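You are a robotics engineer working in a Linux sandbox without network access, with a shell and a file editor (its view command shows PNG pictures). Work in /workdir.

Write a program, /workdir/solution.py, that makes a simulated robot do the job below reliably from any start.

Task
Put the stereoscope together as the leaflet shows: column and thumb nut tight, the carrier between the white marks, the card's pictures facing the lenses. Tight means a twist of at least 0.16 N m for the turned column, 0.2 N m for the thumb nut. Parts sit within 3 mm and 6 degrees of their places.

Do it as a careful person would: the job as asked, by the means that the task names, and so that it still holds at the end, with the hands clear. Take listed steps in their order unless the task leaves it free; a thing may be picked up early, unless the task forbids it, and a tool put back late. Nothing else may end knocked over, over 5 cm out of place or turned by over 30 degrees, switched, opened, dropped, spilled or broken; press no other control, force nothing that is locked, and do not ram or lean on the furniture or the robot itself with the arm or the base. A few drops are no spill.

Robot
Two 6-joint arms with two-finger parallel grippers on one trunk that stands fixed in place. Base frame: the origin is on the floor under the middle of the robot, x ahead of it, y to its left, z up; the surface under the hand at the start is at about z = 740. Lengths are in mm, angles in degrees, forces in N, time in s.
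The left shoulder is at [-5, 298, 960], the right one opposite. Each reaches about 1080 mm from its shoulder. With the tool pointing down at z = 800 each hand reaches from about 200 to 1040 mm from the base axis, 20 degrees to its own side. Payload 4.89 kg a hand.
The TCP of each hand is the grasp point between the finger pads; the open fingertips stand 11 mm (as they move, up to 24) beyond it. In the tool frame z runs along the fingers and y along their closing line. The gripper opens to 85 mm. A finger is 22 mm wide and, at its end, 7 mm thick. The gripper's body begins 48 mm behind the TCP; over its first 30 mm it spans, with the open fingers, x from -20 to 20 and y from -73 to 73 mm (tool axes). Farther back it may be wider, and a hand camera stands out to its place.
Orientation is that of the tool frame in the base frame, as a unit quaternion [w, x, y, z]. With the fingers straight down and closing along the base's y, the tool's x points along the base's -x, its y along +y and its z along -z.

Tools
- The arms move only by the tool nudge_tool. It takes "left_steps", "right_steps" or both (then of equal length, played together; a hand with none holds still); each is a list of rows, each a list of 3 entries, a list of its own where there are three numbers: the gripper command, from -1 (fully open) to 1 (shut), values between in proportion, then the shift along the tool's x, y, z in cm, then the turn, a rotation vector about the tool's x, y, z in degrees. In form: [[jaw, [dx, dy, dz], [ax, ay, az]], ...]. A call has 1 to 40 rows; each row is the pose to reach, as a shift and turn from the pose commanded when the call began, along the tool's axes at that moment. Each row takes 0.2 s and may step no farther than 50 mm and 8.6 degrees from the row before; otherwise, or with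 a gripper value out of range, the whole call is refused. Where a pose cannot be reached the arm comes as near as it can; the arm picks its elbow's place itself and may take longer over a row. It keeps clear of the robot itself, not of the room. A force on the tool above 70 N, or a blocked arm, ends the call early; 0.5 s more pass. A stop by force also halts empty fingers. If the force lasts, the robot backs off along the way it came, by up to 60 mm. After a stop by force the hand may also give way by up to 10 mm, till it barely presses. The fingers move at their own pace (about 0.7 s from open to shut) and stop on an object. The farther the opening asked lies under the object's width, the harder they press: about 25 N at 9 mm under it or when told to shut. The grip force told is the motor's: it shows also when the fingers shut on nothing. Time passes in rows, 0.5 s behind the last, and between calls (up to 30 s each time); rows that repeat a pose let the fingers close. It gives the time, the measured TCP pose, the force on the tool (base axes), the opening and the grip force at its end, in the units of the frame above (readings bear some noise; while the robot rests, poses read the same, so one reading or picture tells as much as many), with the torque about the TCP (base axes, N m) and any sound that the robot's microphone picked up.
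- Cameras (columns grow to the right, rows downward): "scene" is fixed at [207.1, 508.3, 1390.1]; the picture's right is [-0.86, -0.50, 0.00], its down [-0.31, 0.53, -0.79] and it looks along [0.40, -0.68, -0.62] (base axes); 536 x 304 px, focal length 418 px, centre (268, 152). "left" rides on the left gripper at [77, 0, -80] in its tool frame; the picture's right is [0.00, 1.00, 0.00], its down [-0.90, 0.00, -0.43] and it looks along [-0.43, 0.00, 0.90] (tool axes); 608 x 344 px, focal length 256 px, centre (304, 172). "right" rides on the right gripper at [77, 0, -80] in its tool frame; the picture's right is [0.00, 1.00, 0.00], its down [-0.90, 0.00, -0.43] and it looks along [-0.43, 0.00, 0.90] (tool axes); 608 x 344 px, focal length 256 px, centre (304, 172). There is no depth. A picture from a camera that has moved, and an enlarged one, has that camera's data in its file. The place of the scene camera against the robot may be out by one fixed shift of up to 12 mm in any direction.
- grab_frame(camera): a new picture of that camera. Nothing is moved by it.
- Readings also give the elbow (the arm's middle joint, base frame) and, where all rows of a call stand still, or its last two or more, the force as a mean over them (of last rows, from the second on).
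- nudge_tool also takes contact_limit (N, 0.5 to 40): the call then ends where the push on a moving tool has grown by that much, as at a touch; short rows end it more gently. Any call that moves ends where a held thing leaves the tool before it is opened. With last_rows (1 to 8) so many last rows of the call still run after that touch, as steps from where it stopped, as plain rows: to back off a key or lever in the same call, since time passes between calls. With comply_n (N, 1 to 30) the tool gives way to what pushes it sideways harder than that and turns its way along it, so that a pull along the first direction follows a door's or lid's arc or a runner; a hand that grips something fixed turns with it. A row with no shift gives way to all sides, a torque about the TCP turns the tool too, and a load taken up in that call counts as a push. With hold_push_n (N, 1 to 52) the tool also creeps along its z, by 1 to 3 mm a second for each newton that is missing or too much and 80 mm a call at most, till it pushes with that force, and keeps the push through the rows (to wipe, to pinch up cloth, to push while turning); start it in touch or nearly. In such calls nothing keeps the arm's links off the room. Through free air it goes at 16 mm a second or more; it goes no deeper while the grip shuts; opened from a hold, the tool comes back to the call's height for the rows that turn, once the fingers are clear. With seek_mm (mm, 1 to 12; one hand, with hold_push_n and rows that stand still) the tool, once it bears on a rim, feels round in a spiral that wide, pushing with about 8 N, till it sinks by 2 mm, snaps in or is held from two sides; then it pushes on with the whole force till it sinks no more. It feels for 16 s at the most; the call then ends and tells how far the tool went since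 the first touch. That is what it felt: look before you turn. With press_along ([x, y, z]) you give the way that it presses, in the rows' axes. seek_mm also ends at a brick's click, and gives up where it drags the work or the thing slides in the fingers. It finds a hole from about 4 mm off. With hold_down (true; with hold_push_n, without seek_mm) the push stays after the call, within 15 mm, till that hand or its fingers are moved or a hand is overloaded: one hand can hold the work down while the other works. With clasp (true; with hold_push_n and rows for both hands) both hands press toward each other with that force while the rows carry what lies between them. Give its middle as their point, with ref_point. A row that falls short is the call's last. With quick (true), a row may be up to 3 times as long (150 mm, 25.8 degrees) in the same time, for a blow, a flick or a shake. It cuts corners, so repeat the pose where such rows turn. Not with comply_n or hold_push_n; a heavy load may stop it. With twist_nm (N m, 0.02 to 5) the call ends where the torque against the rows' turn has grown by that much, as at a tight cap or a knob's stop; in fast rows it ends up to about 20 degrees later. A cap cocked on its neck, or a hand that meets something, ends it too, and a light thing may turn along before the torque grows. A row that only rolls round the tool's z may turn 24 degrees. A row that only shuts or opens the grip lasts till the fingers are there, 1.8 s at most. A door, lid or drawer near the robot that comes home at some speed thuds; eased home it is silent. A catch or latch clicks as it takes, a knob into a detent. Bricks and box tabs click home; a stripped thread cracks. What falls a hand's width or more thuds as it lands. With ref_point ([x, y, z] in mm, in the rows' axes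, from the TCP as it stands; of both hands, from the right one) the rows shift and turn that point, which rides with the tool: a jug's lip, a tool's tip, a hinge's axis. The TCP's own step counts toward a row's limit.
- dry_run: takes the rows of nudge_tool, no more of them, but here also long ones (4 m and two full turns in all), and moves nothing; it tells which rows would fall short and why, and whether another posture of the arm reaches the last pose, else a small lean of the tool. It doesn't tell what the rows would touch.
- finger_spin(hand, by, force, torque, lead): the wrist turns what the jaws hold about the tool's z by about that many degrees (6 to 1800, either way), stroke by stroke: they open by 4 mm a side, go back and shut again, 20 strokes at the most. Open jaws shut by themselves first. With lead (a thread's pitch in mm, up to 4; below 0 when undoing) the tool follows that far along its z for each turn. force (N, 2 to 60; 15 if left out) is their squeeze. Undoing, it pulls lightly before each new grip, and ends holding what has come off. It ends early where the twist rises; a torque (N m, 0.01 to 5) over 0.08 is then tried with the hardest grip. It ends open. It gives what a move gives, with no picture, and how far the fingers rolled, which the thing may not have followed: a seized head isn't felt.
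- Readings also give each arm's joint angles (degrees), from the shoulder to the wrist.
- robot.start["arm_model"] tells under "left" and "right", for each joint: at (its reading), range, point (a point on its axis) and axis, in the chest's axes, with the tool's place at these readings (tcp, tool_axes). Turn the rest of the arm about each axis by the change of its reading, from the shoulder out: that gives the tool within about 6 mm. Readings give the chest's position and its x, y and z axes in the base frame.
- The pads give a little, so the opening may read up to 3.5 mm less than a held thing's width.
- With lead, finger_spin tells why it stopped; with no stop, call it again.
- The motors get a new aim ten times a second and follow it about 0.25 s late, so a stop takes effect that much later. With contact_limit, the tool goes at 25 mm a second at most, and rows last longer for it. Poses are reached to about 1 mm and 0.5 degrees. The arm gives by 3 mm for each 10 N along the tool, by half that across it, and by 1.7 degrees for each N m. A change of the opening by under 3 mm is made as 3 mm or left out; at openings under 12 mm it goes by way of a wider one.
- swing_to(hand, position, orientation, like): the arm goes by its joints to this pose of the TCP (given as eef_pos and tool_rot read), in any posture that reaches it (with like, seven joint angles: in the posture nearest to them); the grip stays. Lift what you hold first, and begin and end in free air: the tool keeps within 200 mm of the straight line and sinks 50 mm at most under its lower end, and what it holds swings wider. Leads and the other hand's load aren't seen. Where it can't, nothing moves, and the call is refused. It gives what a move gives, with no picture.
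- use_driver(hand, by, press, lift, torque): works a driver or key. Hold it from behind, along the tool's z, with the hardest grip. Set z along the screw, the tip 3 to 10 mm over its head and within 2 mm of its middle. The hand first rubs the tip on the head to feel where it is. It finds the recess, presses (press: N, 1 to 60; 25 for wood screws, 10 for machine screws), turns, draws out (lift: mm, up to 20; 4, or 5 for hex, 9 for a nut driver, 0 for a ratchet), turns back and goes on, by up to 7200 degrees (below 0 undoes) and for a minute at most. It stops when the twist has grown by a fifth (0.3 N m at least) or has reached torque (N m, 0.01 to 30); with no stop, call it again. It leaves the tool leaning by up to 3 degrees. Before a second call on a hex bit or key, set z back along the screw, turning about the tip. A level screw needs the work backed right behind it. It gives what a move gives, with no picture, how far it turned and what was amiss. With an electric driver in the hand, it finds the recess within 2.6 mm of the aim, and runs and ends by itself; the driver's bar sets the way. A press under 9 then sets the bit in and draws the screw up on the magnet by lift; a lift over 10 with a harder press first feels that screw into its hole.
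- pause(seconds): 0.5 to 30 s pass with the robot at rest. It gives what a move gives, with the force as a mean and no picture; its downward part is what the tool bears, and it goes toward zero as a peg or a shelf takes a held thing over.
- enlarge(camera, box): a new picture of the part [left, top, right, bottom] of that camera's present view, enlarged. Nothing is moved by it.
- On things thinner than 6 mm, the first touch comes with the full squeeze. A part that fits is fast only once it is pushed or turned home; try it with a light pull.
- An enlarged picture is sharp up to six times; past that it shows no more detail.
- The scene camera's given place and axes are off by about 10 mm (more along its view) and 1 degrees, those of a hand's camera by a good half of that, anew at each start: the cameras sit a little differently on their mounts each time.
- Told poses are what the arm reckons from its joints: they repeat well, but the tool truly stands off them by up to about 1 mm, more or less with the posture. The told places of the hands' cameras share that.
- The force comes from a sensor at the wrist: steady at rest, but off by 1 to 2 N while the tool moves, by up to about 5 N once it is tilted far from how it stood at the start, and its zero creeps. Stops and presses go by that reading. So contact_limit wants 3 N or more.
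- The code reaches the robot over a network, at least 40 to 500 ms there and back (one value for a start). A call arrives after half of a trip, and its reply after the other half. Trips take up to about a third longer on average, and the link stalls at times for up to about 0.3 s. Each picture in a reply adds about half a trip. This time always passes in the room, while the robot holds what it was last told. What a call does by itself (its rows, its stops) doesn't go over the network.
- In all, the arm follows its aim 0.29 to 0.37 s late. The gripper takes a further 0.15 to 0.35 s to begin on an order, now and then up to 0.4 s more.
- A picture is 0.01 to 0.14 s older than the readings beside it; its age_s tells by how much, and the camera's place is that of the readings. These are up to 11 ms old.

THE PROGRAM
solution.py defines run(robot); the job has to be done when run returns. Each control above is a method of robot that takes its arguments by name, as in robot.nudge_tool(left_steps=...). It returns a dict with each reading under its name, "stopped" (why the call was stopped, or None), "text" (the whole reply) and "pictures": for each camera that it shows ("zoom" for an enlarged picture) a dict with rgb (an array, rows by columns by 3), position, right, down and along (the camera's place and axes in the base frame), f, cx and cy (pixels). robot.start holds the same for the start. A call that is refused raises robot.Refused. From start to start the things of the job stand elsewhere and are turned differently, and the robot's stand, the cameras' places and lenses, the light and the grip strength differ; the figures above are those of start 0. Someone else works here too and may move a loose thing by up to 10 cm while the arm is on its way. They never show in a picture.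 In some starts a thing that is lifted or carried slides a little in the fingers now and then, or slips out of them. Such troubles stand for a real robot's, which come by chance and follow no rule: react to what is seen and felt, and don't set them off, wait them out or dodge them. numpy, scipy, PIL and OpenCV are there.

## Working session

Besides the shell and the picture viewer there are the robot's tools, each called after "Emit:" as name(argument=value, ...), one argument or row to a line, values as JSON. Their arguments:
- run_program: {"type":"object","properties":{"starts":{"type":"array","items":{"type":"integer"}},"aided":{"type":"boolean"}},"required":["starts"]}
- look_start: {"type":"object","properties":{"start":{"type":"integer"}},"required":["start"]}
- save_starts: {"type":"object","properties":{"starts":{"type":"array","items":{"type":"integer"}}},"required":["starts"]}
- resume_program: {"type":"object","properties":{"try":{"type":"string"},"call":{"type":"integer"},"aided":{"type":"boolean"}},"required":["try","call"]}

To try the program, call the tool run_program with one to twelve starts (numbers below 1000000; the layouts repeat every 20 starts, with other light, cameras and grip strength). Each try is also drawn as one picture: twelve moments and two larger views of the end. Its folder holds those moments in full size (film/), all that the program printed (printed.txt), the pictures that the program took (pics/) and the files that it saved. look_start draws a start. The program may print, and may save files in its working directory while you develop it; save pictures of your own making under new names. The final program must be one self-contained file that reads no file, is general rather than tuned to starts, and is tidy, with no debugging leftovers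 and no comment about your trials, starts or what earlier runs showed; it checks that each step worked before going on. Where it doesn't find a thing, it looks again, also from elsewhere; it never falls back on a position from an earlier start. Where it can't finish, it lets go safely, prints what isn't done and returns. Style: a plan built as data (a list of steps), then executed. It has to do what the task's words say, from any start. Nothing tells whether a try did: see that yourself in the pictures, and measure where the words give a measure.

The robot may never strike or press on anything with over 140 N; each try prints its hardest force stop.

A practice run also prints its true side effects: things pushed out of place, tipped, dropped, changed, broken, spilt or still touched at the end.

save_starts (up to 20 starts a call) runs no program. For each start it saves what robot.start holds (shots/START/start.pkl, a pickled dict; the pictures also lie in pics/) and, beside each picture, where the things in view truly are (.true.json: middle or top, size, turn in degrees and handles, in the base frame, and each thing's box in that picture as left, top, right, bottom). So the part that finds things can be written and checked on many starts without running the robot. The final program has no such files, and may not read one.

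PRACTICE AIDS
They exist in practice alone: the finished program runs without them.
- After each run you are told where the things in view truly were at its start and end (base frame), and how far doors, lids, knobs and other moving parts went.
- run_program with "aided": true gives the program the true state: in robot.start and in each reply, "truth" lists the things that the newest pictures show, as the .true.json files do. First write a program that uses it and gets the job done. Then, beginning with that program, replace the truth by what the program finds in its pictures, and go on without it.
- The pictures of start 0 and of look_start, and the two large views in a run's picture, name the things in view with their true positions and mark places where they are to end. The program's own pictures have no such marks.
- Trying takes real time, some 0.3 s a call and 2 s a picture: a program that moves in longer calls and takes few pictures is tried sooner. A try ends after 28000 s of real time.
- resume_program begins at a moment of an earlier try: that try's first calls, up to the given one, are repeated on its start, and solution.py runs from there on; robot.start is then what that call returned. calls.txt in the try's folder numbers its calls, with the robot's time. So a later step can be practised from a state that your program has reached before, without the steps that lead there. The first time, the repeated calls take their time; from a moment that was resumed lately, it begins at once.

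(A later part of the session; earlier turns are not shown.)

```bash
cd /workdir; cat dev/src/25_hand* dev/src/30_search*
```

```text
# ----------------------------------------------------------------------------------------------------------------
# The gripper and the arm
# ----------------------------------------------------------------------------------------------------------------

WIDEST = 85.0
DOWN = turn(y=180)
STICKING = np.array([0.6, 0.6, 0.6, 0.3, 0.3, 0.4])


def fingertip(opening):
    """How far the fingertips stand beyond the TCP."""
    return 11 + 0.955 * (np.sqrt(57.15 ** 2 - (opening / 2 - 5.1) ** 2) - 43.2)


def pad_shape(opening):
    half, tip = opening / 2 + 0.1, fingertip(opening)
    profile = [(10.85, tip - 37), (10.85, tip - 3), (9.95, tip - 0.9), (7.85, tip)]
    pads = [Piece([(a * x, side * y, z) for a in SIDES for y in (half, half + 6.8) for x, z in profile], 'pad')
            for side in SIDES]
    return Shape(pads, spacing=1.0)


@functools.cache
def finger_shape(opening):
    """The fingers and their links, as far as they block the camera's view."""
    half, tip = opening / 2, fingertip(opening)
    pieces = []
    for side in SIDES:
        pieces += [box(11.5, (side * (half - 0.3), side * (half + 8)), (tip - 38, tip + 0.7), 'pad'),
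                   box(8.5, (side * (half + 7), side * (half + 15)), (tip - 38, tip - 4), 'pad'),
                   Piece([(a * x, side * y, z) for a in SIDES for x, y, z in (
                       (15, half, tip - 38), (15, half + 17, tip - 34), (15, half + 36, tip - 42),
                       (15, 76, -66), (20, half, tip - 44), (20, 5, -78))], 'pad')]
    return Shape(pieces, spacing=50)


def row_of_balls(a, b, radius, count):
    return np.c_[np.linspace(a, b, count), np.full(count, radius)]


@functools.cache
def hand_balls(opening):
    """Balls (x, y, z, radius) in the tool frame that cover the gripper and its camera."""
    half, tip = opening / 2, fingertip(opening)
    knuckle = (half + 26, tip - 44)
    rows = [row_of_balls((x, half + y, tip - (1 if abs(x) < 9 else 2)), (x, half + y, tip - 36), 1, 11)
            for x in (-10, -7, -3.5, 0, 3.5, 7, 10) for y in (1, 6)]
    rows += [row_of_balls((x, half + 10, tip - 9), (x, half + 10, tip - 37), 4, 6) for x in (-3.5, 3.5)]
    rows += [row_of_balls((x, half + 8, tip - 43), (x, *knuckle), 7, 3) for x in (-8, 0, 8)]
    rows += [row_of_balls((x, *knuckle), (x, 60 + opening / 20, -64), 8, 5) for x in (-7, 7)]
    rows += [row_of_balls((x, half + 8, tip - 46), (x, 13, -75), 7, 5) for x in (-13, 0, 13)]
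    rows += [[(0, 0, -63, 15), (0, 18, -63, 15), (0, 25, -85, 20), (0, 50, -78, 14), (-40, 12, -90, 20),
              (-40, 12, -110, 20), (90, 5, -92, 22), (62, 0, -110, 12), (0, 0, -135, 45), (0, 0, -175, 45)]]
    balls = np.vstack(rows)
    return np.vstack([balls, balls * (1, -1, 1, 1)])


def placed(pose, balls):
    return np.c_[apply(pose, balls[:, :3]), balls[:, 3]]


class Trouble(Exception):
    """A step did not go as it should."""


@dataclass
class Load:
    """A part in a hand: where it came from, what the tool bore without it, its pose in the hand (grip),
    and how it last showed there in a picture (seen, share).
    """
    body: Body
    hold: Hold
    origin: np.ndarray
    free: float
    grip: np.ndarray
    seen: np.ndarray = None
    share: float = 0.0


class Link:
    """The robot and its newest readings."""

    def __init__(self, robot):
        self.robot, self.readings = robot, dict(robot.start)

    def call(self, control, **arguments):
        try:
            reply = getattr(self.robot, control)(**arguments)
        except self.robot.Refused as refusal:
            raise Trouble(f'{control} was refused: {refusal}') from refusal
        self.readings.update(reply)
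        return reply


class Arm:
    """One arm with its gripper and its camera."""
    UPPER, FORE, SIDEWAYS, WRIST, TOOL = 425.0, 392.2, 134.0, 100.0, 242.0
    ROLL = 168.0

    def __init__(self, link, side):
        self.link, self.side, self.mount = link, side, Mount()
        self.mirror = np.array([1, -1 if side == 'left' else 1, 1])
        self.base = np.add(link.readings['chest position'], link.readings['arm_model'][side]['point'][0])
        self.aim, self.commanded = WIDEST, self.pose
        self.load, self.pads = None, []
        view = self._view(link.readings['pictures'][side], [])
        self.mount.table, self.first_view = np.median(hues(view.rgb[view.worth() > 0.5]), 0), view

    @property
    def pose(self):
        w, x, y, z = self.link.readings[self.side + '_tool_rot']
        return frame(self.link.readings[self.side + '_eef_pos'], Rotation.from_quat([x, y, z, w]).as_matrix())

    @property
    def opening(self):
        return float(np.clip(self.link.readings[self.side + '_opening'], 0, WIDEST + 0.5))

    @property
    def twist(self):
        """The torque that works against a clockwise turn of a tool that points down."""
        return self.link.readings[self.side + '_ft_torque'][2]

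    @property
    def cargo(self):
        """Points of what the hand holds, as balls in the tool frame."""
        return np.zeros((0, 4)) if self.load is None else self.load.body.balls(self.load.grip)

    def weigh(self):
        """The downward force on the tool at rest."""
        return -self.link.call('pause', seconds=0.8)[self.side + '_mean force'][2]

    def holds(self):
        """Whether the fingers still stand apart as on their load."""
        return self.opening > max(0.9, self.load.hold.width - 8)

    def height_over(self, seat):
        if not self.holds():
            raise Trouble(f'the {self.load.body.kind} has slipped out of the fingers')
        return (self.pose @ self.load.grip)[2, 3] - seat[2, 3]

    def _wrist(self, position, z):
        """The wrist's middle, the normal of the arm's plane and the last link but one, as on a right arm."""
        z = z * self.mirror
        wrist = (position - self.base) * self.mirror - self.TOOL * z
        bearing = np.arctan2(wrist[1], wrist[0]) - np.arcsin(self.SIDEWAYS / max(norm(wrist[:2]), self.SIDEWAYS))
        inward = np.array([-np.sin(bearing), np.cos(bearing), 0])
        return wrist, inward, unit(np.cross(z, inward))

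    def roll(self, pose):
        """The last joint's angle at a pose."""
        link = self._wrist(pose[:3, 3], pose[:3, 2])[2]
        x, z = pose[:3, 0] * self.mirror, pose[:3, 2] * self.mirror
        return float(np.degrees(np.arctan2(np.cross(-link, x) @ z, -link @ x)))

    def rolled(self, position, z, roll):
        """The pose with that position, tool axis and angle of the last joint."""
        link = self._wrist(position, z)[2]
        x = -(link * np.cos(roll * DEGREE) + np.cross(z * self.mirror, link) * np.sin(roll * DEGREE)) * self.mirror
        return frame(position, np.c_[x, np.cross(z, x), z])

    def links(self, pose):
        """Balls that cover the arm at a pose, or None where the pose is beyond its joints."""
        wrist, inward, link = self._wrist(pose[:3, 3], pose[:3, 2])
        z, ahead = pose[:3, 2] * self.mirror, np.cross(inward, UP)
        joint = wrist - self.WRIST * link - (self.SIDEWAYS - 7) * inward
        along, span = joint @ ahead, np.hypot(joint @ ahead, joint[2])
        if not (240 < span < 806 and along > 130 and abs(z @ inward) < 0.94 and abs(self.roll(pose)) < self.ROLL):
            return None
        lean = np.arctan2(along, joint[2]) - np.arccos(
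            (self.UPPER ** 2 + span ** 2 - self.FORE ** 2) / (2 * self.UPPER * span))
        elbow = self.UPPER * (np.sin(lean) * ahead + np.cos(lean) * UP) + 7 * inward
        if not -55 < heading((link @ ahead, link[2])) + heading((joint[2] - elbow[2], along - elbow @ ahead)) < 200:
            return None
        balls = np.vstack([row_of_balls(138 * inward, elbow + 131 * inward, 60, 7),
                           row_of_balls(elbow, elbow + 65 * inward, 62, 2), row_of_balls(elbow, joint, 46, 8),
                           row_of_balls(joint - 8 * inward, joint + 127 * inward - 15 * link, 50, 4),
                           row_of_balls(wrist - 55 * link, wrist, 48, 2),
                           row_of_balls(wrist - 15 * z, wrist + 45 * z, 50, 2)])
        return np.c_[balls[:, :3] * self.mirror + self.base, balls[:, 3]]

    def bulk(self, pose):
        """Large balls round the arm and its hand, which the other arm keeps out of."""
        hand, links = placed(pose, np.array([(0, 0, -30, 80), (60, 0, -90, 60), (0, 0, -150, 50)])), self.links(pose)
        return hand if links is None else np.vstack([hand, links])

    def swing(self, a, b, step=44.0, swing=7.0):
        """Poses from a (left out) to b along a line, on which the last joint turns evenly."""
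        rolls = self.roll(a), self.roll(b)
        rough = norm(b[:3, 3] - a[:3, 3]) / step, abs(rolls[1] - rolls[0]) / swing, gap(a, b)[1] / swing
        for count in itertools.count(int(max(1, *np.ceil(rough)))):
            shares = np.arange(1, count + 1) / count
            poses = [self.rolled(a[:3, 3] + (b[:3, 3] - a[:3, 3]) * s, unit(a[:3, 2] + (b[:3, 2] - a[:3, 2]) * s),
                                 rolls[0] + (rolls[1] - rolls[0]) * s) for s in shares]
            if count > 150 or all(gap(p, q)[1] < swing + 1 for p, q in zip([a] + poses, poses)):
                return poses

    def play(self, poses, opening=None, **options):
        """Takes the tool through the poses, one to a row; returns the last reply."""
        self.aim = self.aim if opening is None else float(np.clip(opening, 0, WIDEST))
        poses = list(poses)
        while True:
            moves = [to_vector(inv(self.commanded) @ pose) for pose in poses[:40]]
            moves = list(itertools.takewhile(lambda v: norm(v[3:]) < 165, moves))
            reply = self.send(moves, **options)
            if not reply['stopped'] and 'hold_push_n' not in options:
                miss = to_vector(inv(poses[len(moves) - 1]) @ self.pose)
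                self.commanded = self.pose @ inv(from_vector(np.clip(0.65 * miss, -STICKING, STICKING)))
            poses = poses[len(moves):]
            if reply['stopped'] or not poses:
                return reply

    def send(self, moves, **options):
        """One call of rows, each a shift and a rotation vector from the commanded pose."""
        rows = [[1 - 2 * self.aim / WIDEST, (v[:3] / 10).tolist(), v[3:].tolist()] for v in np.array(moves, float)]
        reply = self.link.call('nudge_tool', **{self.side + '_steps': rows}, **options)
        sunk = 0 if reply['stopped'] else 0.45 * options.get('hold_push_n', 0)
        self.commanded = self.pose @ shift(z=sunk)
        return reply

    def move(self, poses, **options):
        """Plays the poses; it is an error if anything stops the tool on its way."""
        stopped = self.play(poses, **options)['stopped']
        if stopped:
            raise Trouble(f'the {self.side} arm was stopped ({stopped})')

    def settle(self, goal, point=np.eye(4)):
        """Corrects the pose until a point that rides with the tool is where the goal puts it."""
        for _ in range(2):
            distance, twist = gap(self.pose @ point, goal @ point)
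            if distance < 0.5 and twist < 0.6:
                break
            self.move([shift(1.5, 1.5, 1.5) @ goal] * 2 + [goal] * 2)

    def set_fingers(self, opening):
        self.aim, commanded = opening, self.commanded
        self.send([np.zeros(6)])
        self.commanded = commanded

    def picture(self, screens, points=None):
        """A new view, enlarged to the given points if there are any."""
        if points is None:
            picture = self.link.call('grab_frame', camera=self.side)['pictures'][self.side]
        else:
            picture = self.link.call('enlarge', camera=self.side, box=self._window(points))['pictures']['zoom']
        return self._view(picture, screens)

    def _view(self, picture, screens):
        view = View(picture, self.pose[:3, 3], self.mount, screens)
        view.screens.append(Body(finger_shape(round(self.opening)), view.tool))
        return view

    def _window(self, points):
        whole = self.link.robot.start['pictures'][self.side]
        size = np.array(whole['rgb'].shape[1::-1])
        local = apply(inv(self.pose @ CAMERA @ self.mount.pose), points)
        pixels = np.clip((whole['cx'], whole['cy']) + whole['f'] * local[:, :2] / np.maximum(local[:, 2:], 20), 0, size)
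        half = size / 2 * np.clip(((np.ptp(pixels, axis=0) + 8) / size).max(), 1 / 6, 0.9)
        middle = np.clip((pixels.min(0) + pixels.max(0)) / 2, half, size - half)
        return np.rint(np.r_[middle - half, middle + half]).astype(int).tolist()


# ----------------------------------------------------------------------------------------------------------------
# Searching the table for a shape
# ----------------------------------------------------------------------------------------------------------------

STANDING = (5, 5, 0.6, 0.15, 0.15, 5)
LEANING = (5, 5, 0.8, 2, 2, 5)
MOUNTED = (5, 5, 1.0, 0.5, 0.5, 5)
FREE = (5, 5, 5, 4, 4, 5)


def standing(body):
    """How far the pose of a loose thing may differ from the expected one."""
    return LEANING if body.kind in SLOTS or body.pose[2, 2] < 0.99 else STANDING


@functools.cache
def rests(kind):
    """The poses in which a part can rest on the floor of its frame, over the origin; the upright one is first."""
    shape = SHAPES[kind]
    planes, poses = ConvexHull(shape.corners).equations, []
    for down in [-UP] + [np.array(way, float) for way in FALLS.get(kind, ())]:
        heights = -(planes[:, :3] @ shape.middle + planes[:, 3])
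        normal = planes[np.argmax(planes[:, :3] @ down / heights), :3] if down[2] >= 0 else down
        pose = frame(axes=Rotation.align_vectors([-UP], [normal])[0].as_matrix())
        poses.append(shift(*-apply(pose, shape.middle)[:2], -apply(pose, shape.corners)[:, 2].min()) @ pose)
    return poses


@functools.cache
def stencil(kind, rest):
    """Points on the level edges that a resting part shows from above, and the headings of the edges there."""
    pose, rows = rests(kind)[rest], []
    for eye in circle(190, 400, sides=8):
        at, along, _, contour = SHAPES[kind].outline(apply(inv(pose), eye))
        at, along = apply(pose, at), along @ pose[:3, :3].T
        weight = np.where(contour, 1, 0.3) * (1 - along[:, 2] ** 2) ** 2 * (at[:, 2] < Scan.LAYER * (Scan.LAYERS - 1))
        rows.append(np.c_[at, np.arctan2(along[:, 1], along[:, 0]) / DEGREE, weight])
    rows = np.vstack(rows)
    rows = rows[np.lexsort((rows[:, 1], rows[:, 0], rows[:, 2].round()))]
    shares = np.cumsum(rows[:, 4]) / rows[:, 4].sum()
    return rows[np.searchsorted(shares, (np.arange(130) + 0.5) / 130), :4]


class Scan:
    """The level edges in the space over a stretch of the table, gathered from several views."""
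    CELL, LAYER, LAYERS, HEADINGS, RIM = 3.0, 4.0, 31, 8, 80

    def __init__(self, views, low=(270, -740), high=(1130, 330), floor=TABLE):
        self.low, self.floor = np.array(low, float), floor
        self.size = tuple(np.ceil((high - self.low) / self.CELL).astype(int).tolist())
        self.edges = np.zeros((self.LAYERS, self.size[1], self.size[0]), np.complex64)
        seen, self.maps = np.full(self.edges.shape, 0.15, np.float32), {}
        for view in views:
            image = np.dstack([cv2.GaussianBlur(view.tones, (0, 0), 0.9), view.worth()])
            lens = np.array([[view.f, 0, view.centre[0]], [0, view.f, view.centre[1]], [0, 0, 1]])
            for layer in range(self.LAYERS):
                plane = inv(view.pose) @ shift(*self.low, floor + layer * self.LAYER)
                warp = lens @ (plane[:3, [0, 1, 3]] * (self.CELL, self.CELL, 1))
                flat = cv2.warpPerspective(image, warp, self.size, flags=cv2.INTER_LINEAR | cv2.WARP_INVERSE_MAP)
                dx, dy = (cv2.Sobel(flat, -1, *way, scale=0.25) for way in ((1, 0), (0, 1)))
                xx, yy, xy = (cv2.transform(a * b, np.float32([[1, 2, 2, 0]])) for a, b in ((dx, dx), (dy, dy), (dx, dy)))
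                worth = cv2.erode(flat[..., 3].copy(), None)
                gain = worth / (xx + yy + (0.12 * (flat[..., 0] + 25)) ** 2)
                self.edges[layer].real += (yy - xx) * gain
                self.edges[layer].imag -= 2 * xy * gain
                seen[layer] += worth
        self.edges /= seen

    def along(self, layer, way):
        """How clearly an edge runs along one of the headings in each cell of a layer, with a rim of empty cells."""
        if (layer, way) not in self.maps:
            response = (self.edges[layer] * np.exp(-2j * np.pi * way / self.HEADINGS)).real
            self.maps[layer, way] = np.pad(np.rint(100 * response).astype(np.int8), self.RIM)
        return self.maps[layer, way]

    def wall(self):
        """The y of the wall on the right, from the long edge at its foot; None if there is no such edge."""
        xs, ys = (self.low[i] + self.CELL * np.arange(self.size[i]) for i in (0, 1))
        clearness = self.edges[0].real[:, (xs > 380) & (xs < 900)].mean(1) * (ys < -480)
        return ys[clearness.argmax()] if clearness.max() > 0.2 else None

    def places(self, kind, rest=0):
        """A resting part where it matches the edges, as (score, body), the best first."""
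        points = stencil(kind, rest)
        span = 60 if kind == 'leaflet' else 360 / (TURNS.get(kind, 1) if abs(rests(kind)[rest][2, 2]) > 0.9 else 1)
        count = 1 if span < 45 else int(np.ceil(span * DEGREE * min(140, SHAPES[kind].radius) / 5))
        best, yaws = np.full(self.size[::-1], -1, np.int16), np.zeros(self.size[::-1])
        for yaw in (np.arange(count) / count - 0.5) * span:
            cells = np.rint(apply(turn(z=yaw), points[:, :3]) / (self.CELL, self.CELL, self.LAYER)).astype(int)
            ways = np.rint((points[:, 3] + yaw) * self.HEADINGS / 180).astype(int) % self.HEADINGS
            score = np.zeros_like(best)
            for (x, y, layer), way in zip((cells + (self.RIM, self.RIM, 0)).tolist(), ways.tolist()):
                score += self.along(layer, way)[y:y + self.size[1], x:x + self.size[0]]
            yaws[score > best] = yaw
            np.maximum(best, score, out=best)
        rows, columns = np.nonzero((best == ndimage.maximum_filter(best, 9)) & (best > 0))
        for i in np.argsort(-best[rows, columns])[:300]:
            cell = rows[i], columns[i]
            place = shift(*(self.low + self.CELL * np.array(cell[::-1])), self.floor) @ turn(z=yaws[cell])
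            yield best[cell] / (100 * len(points)), Body(SHAPES[kind], place @ rests(kind)[rest], kind)


def reversed_pose(body):
    """The body's pose if it stood the other way round in the same place."""
    return body.pose @ shift(*body.shape.middle) @ turn(z=180) @ shift(*-body.shape.middle)


def overlap(a, b):
    return norm(a.middle - b.middle) < a.shape.radius + b.shape.radius and any(
        x.shape.distance(apply(inv(x.pose) @ y.pose, y.shape.sparse)).min() < -2 for x, y in ((a, b), (b, a)))


@dataclass
class Find:
    """A body as fitted to views, and how well its edges and its colours agree with them."""
    body: Body
    edges: float = 0.0
    colours: float = 0.0

    @property
    def rating(self):
        return self.edges + self.colours

    @property
    def likely(self):
        return (self.edges > 0.42 and self.colours > 0.3) or (self.edges > 0.68 and self.colours > 0.1)

    @property
    def sure(self):
        return self.edges > 0.54 and self.colours > 0.42


def examine(body, views, spread, reach=5.0, bias=0.15):
    """Fits a copy of the body to the views; if its two ends differ, it is turned round where that wins by the bias."""
    views, finds = [view.without(body) for view in views], []
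    for pose in [body.pose] + ([reversed_pose(body)] if body.kind in ('rail', 'hood', 'card') else []):
        trial = replace(body, pose=pose)
        finds.append(Find(trial, locate(trial, views, spread, reach), colour_share(trial, views)))
    return finds[-1] if finds[-1].rating > finds[0].rating + bias else finds[0]


def search(kind, views, scan, allowed, expected=()):
    """Looks for a thing at the expected poses, then all over the scan in each way that it can rest; None if in vain."""

    def scanned(rest):
        places = list(itertools.islice((place for place in scan.places(kind, rest) if allowed(place[1])), 20))
        places = [place for place in places if place[0] > places[0][0] - 0.15]
        return [body for _, body in sorted(places, key=lambda p: -p[0] - 0.4 * colour_share(p[1], views))[:3]]

    best, first = Find(None), [Body(SHAPES[kind], pose, kind) for pose in expected]
    for bodies in itertools.chain([first], map(scanned, range(kind in SLOTS, len(rests(kind))))):
        for body in bodies:
            find = examine(body, views, standing(body), 15 if kind == 'leaflet' else 5, bias=0)
            best = max(best, find, key=lambda f: (f.sure, f.likely, f.rating))
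            if best.sure:
                return best.body
    return best.body if best.likely else None
```

```bash
cd /workdir; cat dev/src/40_room*
```

```text
# ----------------------------------------------------------------------------------------------------------------
# Planning: free ways, grips and viewpoints
# ----------------------------------------------------------------------------------------------------------------

NEIGHBOURS = Shape([box((-700, 300), (30, 700), (0, 40), 'air'), box((-700, 300), (160, 700), (0, 130), 'air'),
                    box((0, 300), (100, 700), (0, 270), 'air')], spacing=200)

PARKED = dict(left=shift(380, 380, 1130) @ DOWN, right=shift(380, -340, 1130) @ DOWN)


def space(a, b):
    """The least distance between two sets of balls."""
    return (cdist(a[:, :3], b[:, :3]) - a[:, 3:] - b[:, 3]).min()


@dataclass
class Grasp:
    """How an arm takes a part (the part then lying at start), and the pose in which it is to leave it."""
    arm: Arm
    hold: Hold
    lean: float
    tool: np.ndarray
    start: np.ndarray
    end: np.ndarray
    cost: float


class Room:
    """What stands on the table, and where the arms may go."""
    HOVER, TRANSIT, SNUG = 70.0, 105.0, 1.4

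    def __init__(self, arms):
        self.arms, self.bodies, self.fences = arms, {}, []
        self.wall, self.back = -1000.0, 1200.0
        self.tried = collections.Counter()

    def fence_in(self):
        """Keeps the arms out of the place to the left of the parts, and from behind the leaflet."""
        leaflet = self.bodies['leaflet'].balls()
        left = max(body.balls()[:, 1].max() for body in self.bodies.values())
        self.fences = [Body(NEIGHBOURS, shift(leaflet[:, 0].min(), left, TABLE))]
        self.back = leaflet[:, 0].max() + 10

    def other(self, arm):
        return self.arms[1 - self.arms.index(arm)]

    def others(self, *left_out):
        busy = list(left_out) + [arm.load.body for arm in self.arms if arm.load]
        return [body for body in self.bodies.values() if body not in busy] + self.fences

    def clearance(self, balls, bodies):
        low, high = (balls[:, :3] - balls[:, 3:]).min(0), (balls[:, :3] + balls[:, 3:]).max(0)
        near = [b for b in bodies if norm(np.clip(b.middle, low, high) - b.middle) < b.shape.radius + 40]
        return min([low[2] - TABLE, low[1] - self.wall - 10, self.back - high[0]] + [b.clearance(balls) for b in near])

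    def room_at(self, arm, pose, opening, bodies, cargo=()):
        """How much room there is round an arm, its hand and its cargo (balls in the tool frame) at a pose."""
        links = arm.links(pose)
        if links is None:
            return -100.0
        hand = placed(pose, np.vstack([hand_balls(round(opening)), *cargo]))
        return min(self.clearance(links, bodies) - 3, self.clearance(hand, bodies))

    def route(self, arm, goal):
        """Poses that lead the arm and what it holds to the goal, or None."""
        bodies, cargo = self.others(), arm.cargo
        still = self.other(arm).bulk(self.other(arm).pose)

        def room(pose):
            return min(self.room_at(arm, pose, arm.opening, bodies, [cargo]), space(arm.bulk(pose), still))

        def above(pose, height):
            pose = raised(pose, max(0.0, height - pose[2, 3]))
            inward = unit((arm.base - pose[:3, 3]) * (1, 1, 0))
            return next((p for p in (shift(*inward * d) @ pose for d in range(0, 200, 20)) if arm.links(p) is not None),
                        pose)

        def wanted(pose):
            return min([13.5] + [least for at, least in ends if apart(at, pose) < 80])

        start = above(arm.pose, 0)
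        ends = [(pose, max(room(pose), -20) - 1.5) for pose in (start, goal)]
        hanging = np.vstack([hand_balls(round(arm.opening)), cargo])
        low = max(TABLE + self.TRANSIT + pose[2, 3] - placed(pose, hanging)[:, 2].min() for pose in (start, goal))
        low = low if apart(start, goal) > 120 else 0.0
        top = max(start[2, 3], goal[2, 3], low)
        centre = arm.rolled(np.array([560, arm.base[1] * 0.45, 1120]), -UP, (arm.roll(start) + arm.roll(goal)) / 2)
        detours = [[above(start, h), above(goal, h)] for h in (low, top, top + 40, top + 90, top + 150, top + 220)]
        detours += [[above(start, h), centre, above(goal, h)] for h in (top + 40, 1060, 1130)]
        detours += [[shift(*way) @ start, above(shift(*way) @ start, h), above(goal, h)]
                    for distance in (50, 100) for way in circle(distance, 0, sides=8) for h in (top + 10, top + 90)]
        for detour in detours:
            corners = [start] + detour + [goal]
            legs = [(a, b) for a, b in zip(corners, corners[1:]) if max(gap(a, b)) > 0.5] or [(start, goal)]
            if all(room(pose) >= wanted(pose) for a, b in legs for pose in arm.swing(a, b, 16, 6)):
                legs = [(arm.pose, start)] + legs if apart(arm.pose, start) > 1 else legs
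                return [pose for a, b in legs for pose in arm.swing(a, b, *((36, 7) if arm.load else (44, 14))) + [b]]
        return None

    def handling_cost(self, arm, hold, tool, part, pose, rise, bodies):
        """The cost of gripping or releasing a part at a pose and moving it up from there, or None if that won't go."""
        at = straightened(pose) @ tool
        lean, slant, least = angle(at[:3, 2], -UP), abs(at[2, 1]), 40.0
        if lean > 62 or slant > 0.35 or any(arm.links(raised(at, h)) is None for h in (0, rise)):
            return None
        parked = self.other(arm).bulk(PARKED[self.other(arm).side])
        if space(arm.bulk(raised(at @ shift(z=-self.HOVER), 170)), parked) < 15:
            return None
        for there, opening, near in ((at, hold.approach, bodies + [replace(part, pose=pose)]), (at, hold.width, bodies),
                                     (at @ shift(z=-self.HOVER), hold.approach, bodies),
                                     (at @ shift(z=-self.HOVER / 2), hold.approach, bodies),
                                     (raised(at, rise / 2), hold.width, bodies), (raised(at, rise), hold.width, bodies)):
            least = min(least, self.room_at(arm, there, opening, near))
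            if least < self.SNUG:
                return None
        return lean / 60 + 3 * slant + (abs(arm.roll(at)) / 200) ** 2 + max(0.0, 5 - least) / 20

    def grasp(self, part, ends, rise, bodies, fitting=True, start=None):
        """The best way to bring a part from where it lies to one of the poses in ends, or None.

        Fitting is left to the right arm, and to the holds that are made for it. Ways that were tried count as worse.
        """
        start, turns, best = part.pose if start is None else start, likenesses(part.kind), None
        options = [(hold.cost + abs(lean) / 60 + (arm.side == 'left') + 0.3 * self.tried[arm, hold, lean], arm, hold, lean, flip)
                   for arm in self.arms[:1 if fitting else 2] for hold in HOLDS[part.kind] if hold.fitting or not fitting
                   for lean in hold.leans for flip in (SIDES if len(turns) == 1 else [1])]
        for cost, arm, hold, lean, flip in sorted(options, key=lambda option: option[0]):
            if best and cost > best.cost - 0.3:
                break
            tool, chosen = hold.tool(lean, flip), []
            for poses in ([start], ends):
                rated = [(self.handling_cost(arm, hold, tool, part, p @ t, rise, bodies), p @ t)
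                         for p in poses for t in turns]
                rated = [r for r in rated if r[0] is not None]
                if not rated:
                    break
                chosen.append(min(rated, key=lambda r: r[0]))
            else:
                total = cost + chosen[0][0] + chosen[1][0]
                if not best or total < best.cost:
                    best = Grasp(arm, hold, lean, tool, chosen[0][1], chosen[1][1], total)
        return best

    def rolls(self, arm, position, opening, bodies):
        """The widest range over which the last joint can turn a hand that points down there."""
        free = [(self.room_at(arm, arm.rolled(position, -UP, roll), opening, bodies) > self.SNUG, roll)
                for roll in range(-160, 161, 10)]
        runs = [[roll for _, roll in run] for is_free, run in itertools.groupby(free, lambda f: f[0]) if is_free]
        widest = max(runs, key=len, default=[])
        if len(widest) < 8:
            raise Trouble('there is no room to turn the hand')
        return widest[0], widest[-1]

    def open_ground(self, part):
        """A place on the table for the part, with much room round it."""
        taken = np.vstack([body.balls() for body in self.others(part)])[:, :2]
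        grid = np.array(list(itertools.product(range(440, 741, 20), np.arange(self.wall + 240, 60, 20))))
        room = cdist(grid, taken).min(1) - part.shape.radius
        return shift(*grid[np.argmax(np.minimum(room, 70) - 0.08 * norm(grid - (570, -150), axis=1))], TABLE)

    def showing_places(self, arm, near):
        """Tool poses near a given one at which the held part shows against the bare table, the best first."""
        bodies, cargo = self.others(), arm.cargo

        def cost(pose):
            eye = (pose @ CAMERA)[:3, 3]
            rays = apply(pose, cargo[:, :3]) - eye
            behind = eye + rays * (eye[2] - TABLE - 1) / np.maximum(-rays[:, 2:], 10)
            return hidden(behind, eye, bodies).mean() + gap(pose, near)[0] / 450

        ways = [way for height in (25, 70) for r in (0, 50, 100) for way in circle(r, height, sides=8 if r else 1)]
        poses = sorted((shift(*way) @ near for way in ways), key=cost)
        return (pose for pose in poses if self.room_at(arm, pose, arm.opening, bodies, [cargo]) > 18)

    def viewpoints(self, arm, points, earlier=()):
        """Tool poses from which the arm's camera sees the points well and from a new side, the best first."""
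        middle = (points.min(0) + points.max(0)) / 2
        distance = max(210.0, 1.5 * norm(points - middle, axis=1).max())
        bodies, rated = self.others(), []
        screens = [body for body in self.bodies.values() if body.clearance(np.c_[points[::5], 0 * points[::5, 0]]) > 1.2]

        def slant(tool):
            sideways = unit(middle - (tool @ CAMERA)[:3, 3]) * (1, 1, 0)
            return sideways / max(0.43, norm(sideways))

        for bearing, lean, extra in itertools.product(range(0, 360, 30), (0, -20, 16), (0, 80)):
            axes = turn(z=bearing) @ DOWN @ turn(y=lean)
            along = (axes @ CAMERA)[:3, 2]
            eye = middle - along * (distance + extra)
            pose = shift(*(eye - (axes @ CAMERA)[:3, 3])) @ axes
            if arm.links(pose) is not None:
                novelty = min([0.7 * abs(np.cross(slant(pose), slant(tool))[2]) + 0.15 * norm(slant(pose) - slant(tool)) ** 2
                               for tool in earlier] + [1.1])
                effort = abs(arm.roll(pose) - arm.roll(arm.pose)) / 400 + abs(lean) / 100 + extra / 200
                rated.append((effort - novelty + 2 * hidden(points, eye, screens).mean(), pose))
        for _, pose in sorted(rated, key=lambda r: r[0]):
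            if self.room_at(arm, pose, arm.opening, bodies, [arm.cargo]) > 15:
                yield pose
```

```bash
cd /workdir; cat dev/src/50_bench*
```

```text
# ----------------------------------------------------------------------------------------------------------------
# Looking, moving, taking and setting down
# ----------------------------------------------------------------------------------------------------------------

IN_HAND = (3, 0.4, 3, 0.8, 4, 0.8)
HEAVIEST = 2.3


def sights(body, near=None, radius=45.0):
    """Points just off a body's upper skin: all over it, or round a place."""
    shape = body.shape
    points, normals = apply(body.pose, shape.skin + shape.skin_normals), shape.skin_normals @ body.pose[2, :3]
    keep = (normals > -0.5) & (near is None or norm(points[:, :2] - near[:2], axis=1) < radius)
    return points[keep][::1 + keep.sum() // 120]


def confirm(body, views, spread, reach=6.0):
    """Fits a body to close views, of which the newest must show it too; it is an error if it is not there."""
    before = body.pose
    if locate(body, views, spread, reach) < 0.4 or edge_share(body, views[-1:]) < 0.27:
        body.pose = before
        raise Trouble(f'the {body.kind} is not where it was')


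class Bench:
    """The two arms at the table."""

    def __init__(self, robot):
        self.link = Link(robot)
        self.right, self.left = Arm(self.link, 'right'), Arm(self.link, 'left')
        self.room = Room([self.right, self.left])
        self.bodies = self.room.bodies

    def go(self, arm, goals, **options):
        """Takes the tool to the first of the goals to which there is a free way."""
        for goal in goals:
            if max(gap(arm.pose, goal)) < 1.5:
                return
            route = self.room.route(arm, goal)
            if route:
                arm.move(route + [goal], quick=arm.load is None, **options)
                if gap(arm.pose, goal)[0] > 6:
                    raise Trouble(f'the {arm.side} arm fell short')
                return
        raise Trouble(f'there is no free way for the {arm.side} arm')

    def park(self, arm):
        if gap(arm.pose, PARKED[arm.side])[0] > 20:
            self.go(arm, [PARKED[arm.side]])

    def travel(self, arm, goals):
        """Moves one arm, with the other one parked."""
        self.park(self.room.other(arm))
        self.go(arm, goals)

    def picture(self, arm, points=None, margin=8.0):
        """A view of the points, or a whole one, from where the hand is."""
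        if points is not None:
            points = np.vstack([points + (a * margin, b * margin, 0) for a in SIDES for b in SIDES])
        if arm.load:
            arm.load.body.pose = arm.pose @ arm.load.grip
        return arm.picture([replace(b) if arm.load and b is arm.load.body else b for b in self.bodies.values()], points)

    def look_round(self, arm, points, count, earlier=(), margin=12.0):
        """Views of the points from that many sides, other than those of the earlier tool poses."""
        views = []
        for _ in range(count):
            poses = self.room.viewpoints(arm, points, list(earlier) + [view.tool for view in views])
            self.travel(arm, itertools.islice(poses, 8))
            views.append(self.picture(arm, points, margin))
        return views

    def calibrate(self, arm):
        """Finds how a camera sits, from the finger pads at two openings, before another background if need be."""
        for bearing in (0, 40, -40):
            self.travel(arm, [shift(450, PARKED[arm.side][1, 3] / 2, 1100) @ turn(z=bearing) @ DOWN])
            pads, fits = [], []
            for opening in (70, 30):
                arm.set_fingers(opening)
                body = Body(pad_shape(arm.opening), np.eye(4))
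                view = arm.picture([], apply(arm.pose, [c + (0, s * 12, s * 8) for c in body.shape.corners for s in SIDES]))
                pads.append(Guess(body, [view.without(view.screens[-1]).from_tool()], (0.02, 0.05, 0.05, 0.02, 0.02, 0.02)))
            for start in itertools.product((0, -6, 6, -12, 12), (0, -6, 6), (0, -11, 11)):
                arm.mount.pose = shift(*start)
                fits.append((min(fit(pads, (7, 4, 2.5, 1.5, 0.8), arm.mount)), arm.mount.pose))
            arm.mount.pose = max(fits, key=lambda f: f[0])[1]
            if min(fit(pads, (3, 2, 1, 0.7), arm.mount)) > 0.55:
                arm.pads = pads
                return
        raise Trouble(f'the {arm.side} camera does not show the finger pads clearly')

    @staticmethod
    def fit_in_hand(arm, view, start, reach=2.0):
        """The share of the held part's outline that a view shows near a pose in the hand, and the pose it has there."""
        part, view = replace(arm.load.body, pose=start), view.from_tool()
        view.screens = view.screens[-1:]
        guess = Guess(part, [view], IN_HAND, shift(z=fingertip(arm.opening) - 6))
        if reach > 3:
            guess = replace(guess, spread=np.multiply(IN_HAND, (3, 1, 3, 1, 3, 1)))
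            guess.search(reach, 5, (0, 2, 4))
        return fit([guess], (2.0, 1.2, 0.8))[0], part.pose

    def check_grip(self, arm, near):
        """Looks at the held part near a pose of it, and follows it if it has slid."""
        load, pads = arm.load, shift(z=fingertip(arm.opening) - 6)
        self.travel(arm, itertools.islice(self.room.showing_places(arm, near @ inv(load.grip)), 4))
        view = self.picture(arm, sights(replace(load.body, pose=arm.pose @ load.grip)))
        if not arm.holds():
            raise Trouble(f'the {load.body.kind} has slipped out of the fingers')
        share, seen = self.fit_in_hand(arm, view, load.seen)
        for swing in (0, 8, -8, 16, -16, 24, -24):
            other = self.fit_in_hand(arm, view, pads @ turn(y=swing) @ inv(pads) @ load.seen, 12)
            share, seen = other if other[0] > share + 0.04 else (share, seen)
            if share > 0.9 * load.share:
                break
        if share < 0.55 * load.share:
            raise Trouble(f'the {load.body.kind} does not show in the fingers as it should')
        if max(gap(seen, load.seen)) > 1.5:
            load.grip, load.seen = seen @ inv(load.seen) @ load.grip, seen

    def take(self, part, grasp, views, spread):
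        """Closes the fingers on a part; it is looked at again over it and when the fingers stand round it."""
        arm, hold, part.pose = grasp.arm, grasp.hold, grasp.start
        self.room.tried[arm, hold, grasp.lean] += 1
        self.travel(arm, [straightened(part.pose) @ grasp.tool @ shift(z=-Room.HOVER)])
        arm.set_fingers(hold.approach)
        views = views + [self.picture(arm, sights(part))]
        confirm(part, views, spread, 4)
        goal = straightened(part.pose) @ grasp.tool
        near = goal @ shift(z=-hold.reach - 10)
        arm.move(between(arm.pose, near, 8) + between(near, goal, 2.5) + [goal], contact_limit=5)
        arm.settle(goal)
        views.append(self.picture(arm, sights(part)))
        confirm(part, views, spread, 2)
        part.pose, free = straightened(part.pose), arm.weigh()
        arm.set_fingers(0)
        if not max(0.9, hold.width - 5) < arm.opening < hold.width + 4:
            raise Trouble(f'the fingers did not close on the {part.kind}')
        view = self.picture(arm, sights(part))
        miss = to_vector(inv(part.pose @ grasp.tool) @ view.tool) * (1, 0, 1, 0, 1, 0)
        arm.load = Load(part, hold, part.pose, free, inv(grasp.tool @ from_vector(miss)))
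        arm.load.share, arm.load.seen = self.fit_in_hand(arm, view, arm.load.grip)

    @staticmethod
    def lift(arm, height):
        arm.move(between(arm.pose, raised(arm.pose, height), 8) + [raised(arm.pose, height)])

    def lift_off(self, arm, height):
        """Lifts the part that was just gripped; if anything hangs on it, both go back down."""
        start, kind = arm.pose, arm.load.body.kind
        self.lift(arm, height)
        if arm.weigh() - arm.load.free > HEAVIEST:
            arm.play(between(arm.pose, start, 2), contact_limit=6)
            self.release(arm, arm.load.hold.approach)
            raise Trouble(f'something hangs on the {kind}')

    @staticmethod
    def lower(arm, seat, depth):
        """Lowers the held part by depth onto its seat, until it touches; returns how far above the seat it is."""
        top = min(depth + 5, max(depth, arm.height_over(seat)) + 3)
        start = raised(seat, top) @ inv(arm.load.grip)
        arm.move(between(arm.pose, start, 4, 2) + [start], contact_limit=8)
        arm.settle(start, arm.load.grip)
        middle = np.linspace(depth - 5, 4, int(max(0, np.ceil((depth - 9) / 2.3))))
        heights = np.minimum.accumulate(np.r_[np.arange(top - 1, depth - 4.5, -1), middle, np.arange(3, -6, -1)])
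        arm.play([raised(start, height - top) for height in heights], contact_limit=3.5)
        return arm.height_over(seat)

    def insert(self, arm, seat, depth, slack, sideways=0.0):
        """Tries the held part on its seat, then a little to either side, then by feel; tells whether it went in."""
        across, closing = (unit(arm.pose[:3, axis] * (1, 1, 0)) for axis in (0, 1))
        for offset in (0, 0.9, -0.9, 1.8, -1.8, 0):
            height = self.lower(arm, shift(*offset * across + sideways * closing) @ seat, depth)
            if height < max(slack, depth - 7):
                break
        return height < min(slack, 3) or (height < slack and depth < 13) or self.feel(arm, seat) < slack

    @staticmethod
    def feel(arm, seat):
        """Feels round for the way in; returns how far above the seat the held part is then."""
        arm.play([arm.pose] * 2, hold_push_n=6, seek_mm=3, press_along=(-UP @ arm.pose[:3, :3]).tolist())
        return arm.height_over(seat)

    @staticmethod
    def release(arm, opening):
        """Opens the fingers and draws them back."""
        if arm.load:
            arm.load.body.pose, arm.load = arm.pose @ arm.load.grip, None
        arm.set_fingers(opening)
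        away = arm.pose @ shift(z=-Room.HOVER)
        arm.move(between(arm.pose, away, 15) + [away])

    def set_down(self, arm, pose):
        """Stands the held part at a pose on the table or in a slot of the holder."""
        self.check_grip(arm, raised(pose, 30))
        self.travel(arm, [raised(pose, 30) @ inv(arm.load.grip)])
        if pose[2, 3] > TABLE + 3 and pose[2, 2] > 0.9:
            self.insert(arm, pose, 10, 5)
        else:
            self.lower(arm, pose, 5)
        self.release(arm, arm.load.hold.approach)

    def let_go(self, arm):
        """Frees a hand after a mishap: what it still holds goes back to where it was, or down where the hand is."""
        try:
            if arm.load and arm.holds():
                self.lift(arm, max(5.0, min(70.0, TABLE + 230 - (arm.pose @ arm.load.grip)[2, 3])))
                self.set_down(arm, arm.load.origin)
                return
        except Trouble:
            if arm.load and arm.holds():
                floor = raised(arm.pose, TABLE - 3 - placed(arm.pose, arm.cargo)[:, 2].min())
                arm.play(between(arm.pose, floor, 4), contact_limit=4)
        arm.load = None
        if self.room.clearance(placed(arm.pose, hand_balls(round(arm.opening))), self.room.others()) < 20:
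            self.release(arm, min(WIDEST, max(arm.aim, arm.opening + 12) if arm.aim < 1 else arm.aim))

    def screw(self, arm, seat, twist, rolls):
        """Turns the held part clockwise, stroke by stroke, until it takes the twist and a margin.

        The margin is cut each time that the fingers slip round the part first.
        """
        part, hold, height = arm.load.body, arm.load.hold, arm.height_over(seat)
        part.pose, arm.load = levelled(arm.pose @ arm.load.grip, seat[2, 3]), None
        low = (part.pose @ hold.tool(0, 1))[:3, 3]
        centre, zero = apply(inv(arm.pose), np.r_[low[:2], arm.pose[2, 3]]), arm.twist
        margins, most = [0.07, 0.06, 0.04, 0.02], 0.0

        def stroke(by, pace, **options):
            count = int(np.ceil(by / pace))
            rows = [(0, 0, 0, 0, 0, by * i / count) for i in range(1, count + 1)]
            return arm.send(rows, ref_point=centre.tolist(), **options)['stopped']

        for _ in range(5 + int((max(height, 0) + 3) / PITCH * 360 / (rolls[1] - rolls[0] - 25))):
            start = arm.roll(arm.pose)
            snug = most > 0.12 or stroke(max(5.0, rolls[1] - 25 - start), 23.5 if height > 2.2 else 12,
                                         hold_push_n=6, twist_nm=0.14) or arm.twist - zero > 0.1
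            for _ in range(min(20, int((rolls[1] - arm.roll(arm.pose)) / 3))) if snug else ():
                stroke(3, 3)
                most = max(most, arm.twist - zero)
                if most >= twist + margins[0]:
                    return
            margins = margins[1:] if most > 0.12 else margins
            if not margins:
                break
            height = max(0.0, height - (arm.roll(arm.pose) - start) / 360 * PITCH)
            arm.aim, by = hold.width + 9, rolls[0] - arm.roll(arm.pose)
            count, rise = int(np.ceil(abs(by) / 23.5)), (inv(arm.commanded) @ arm.pose)[2, 3]
            arm.send([np.zeros(6)] + [(0, 0, rise, 0, 0, by * i / count) for i in range(count + 1)])
            zero, centre = arm.twist, np.zeros(3)
            arm.move([arm.rolled(low + UP * height, -UP, arm.roll(arm.pose))] * 2, opening=0)
            if arm.opening < hold.width - 5:
                raise Trouble(f'the {part.kind} has come off its thread')
        raise Trouble(f'the {part.kind} does not get tight')
```

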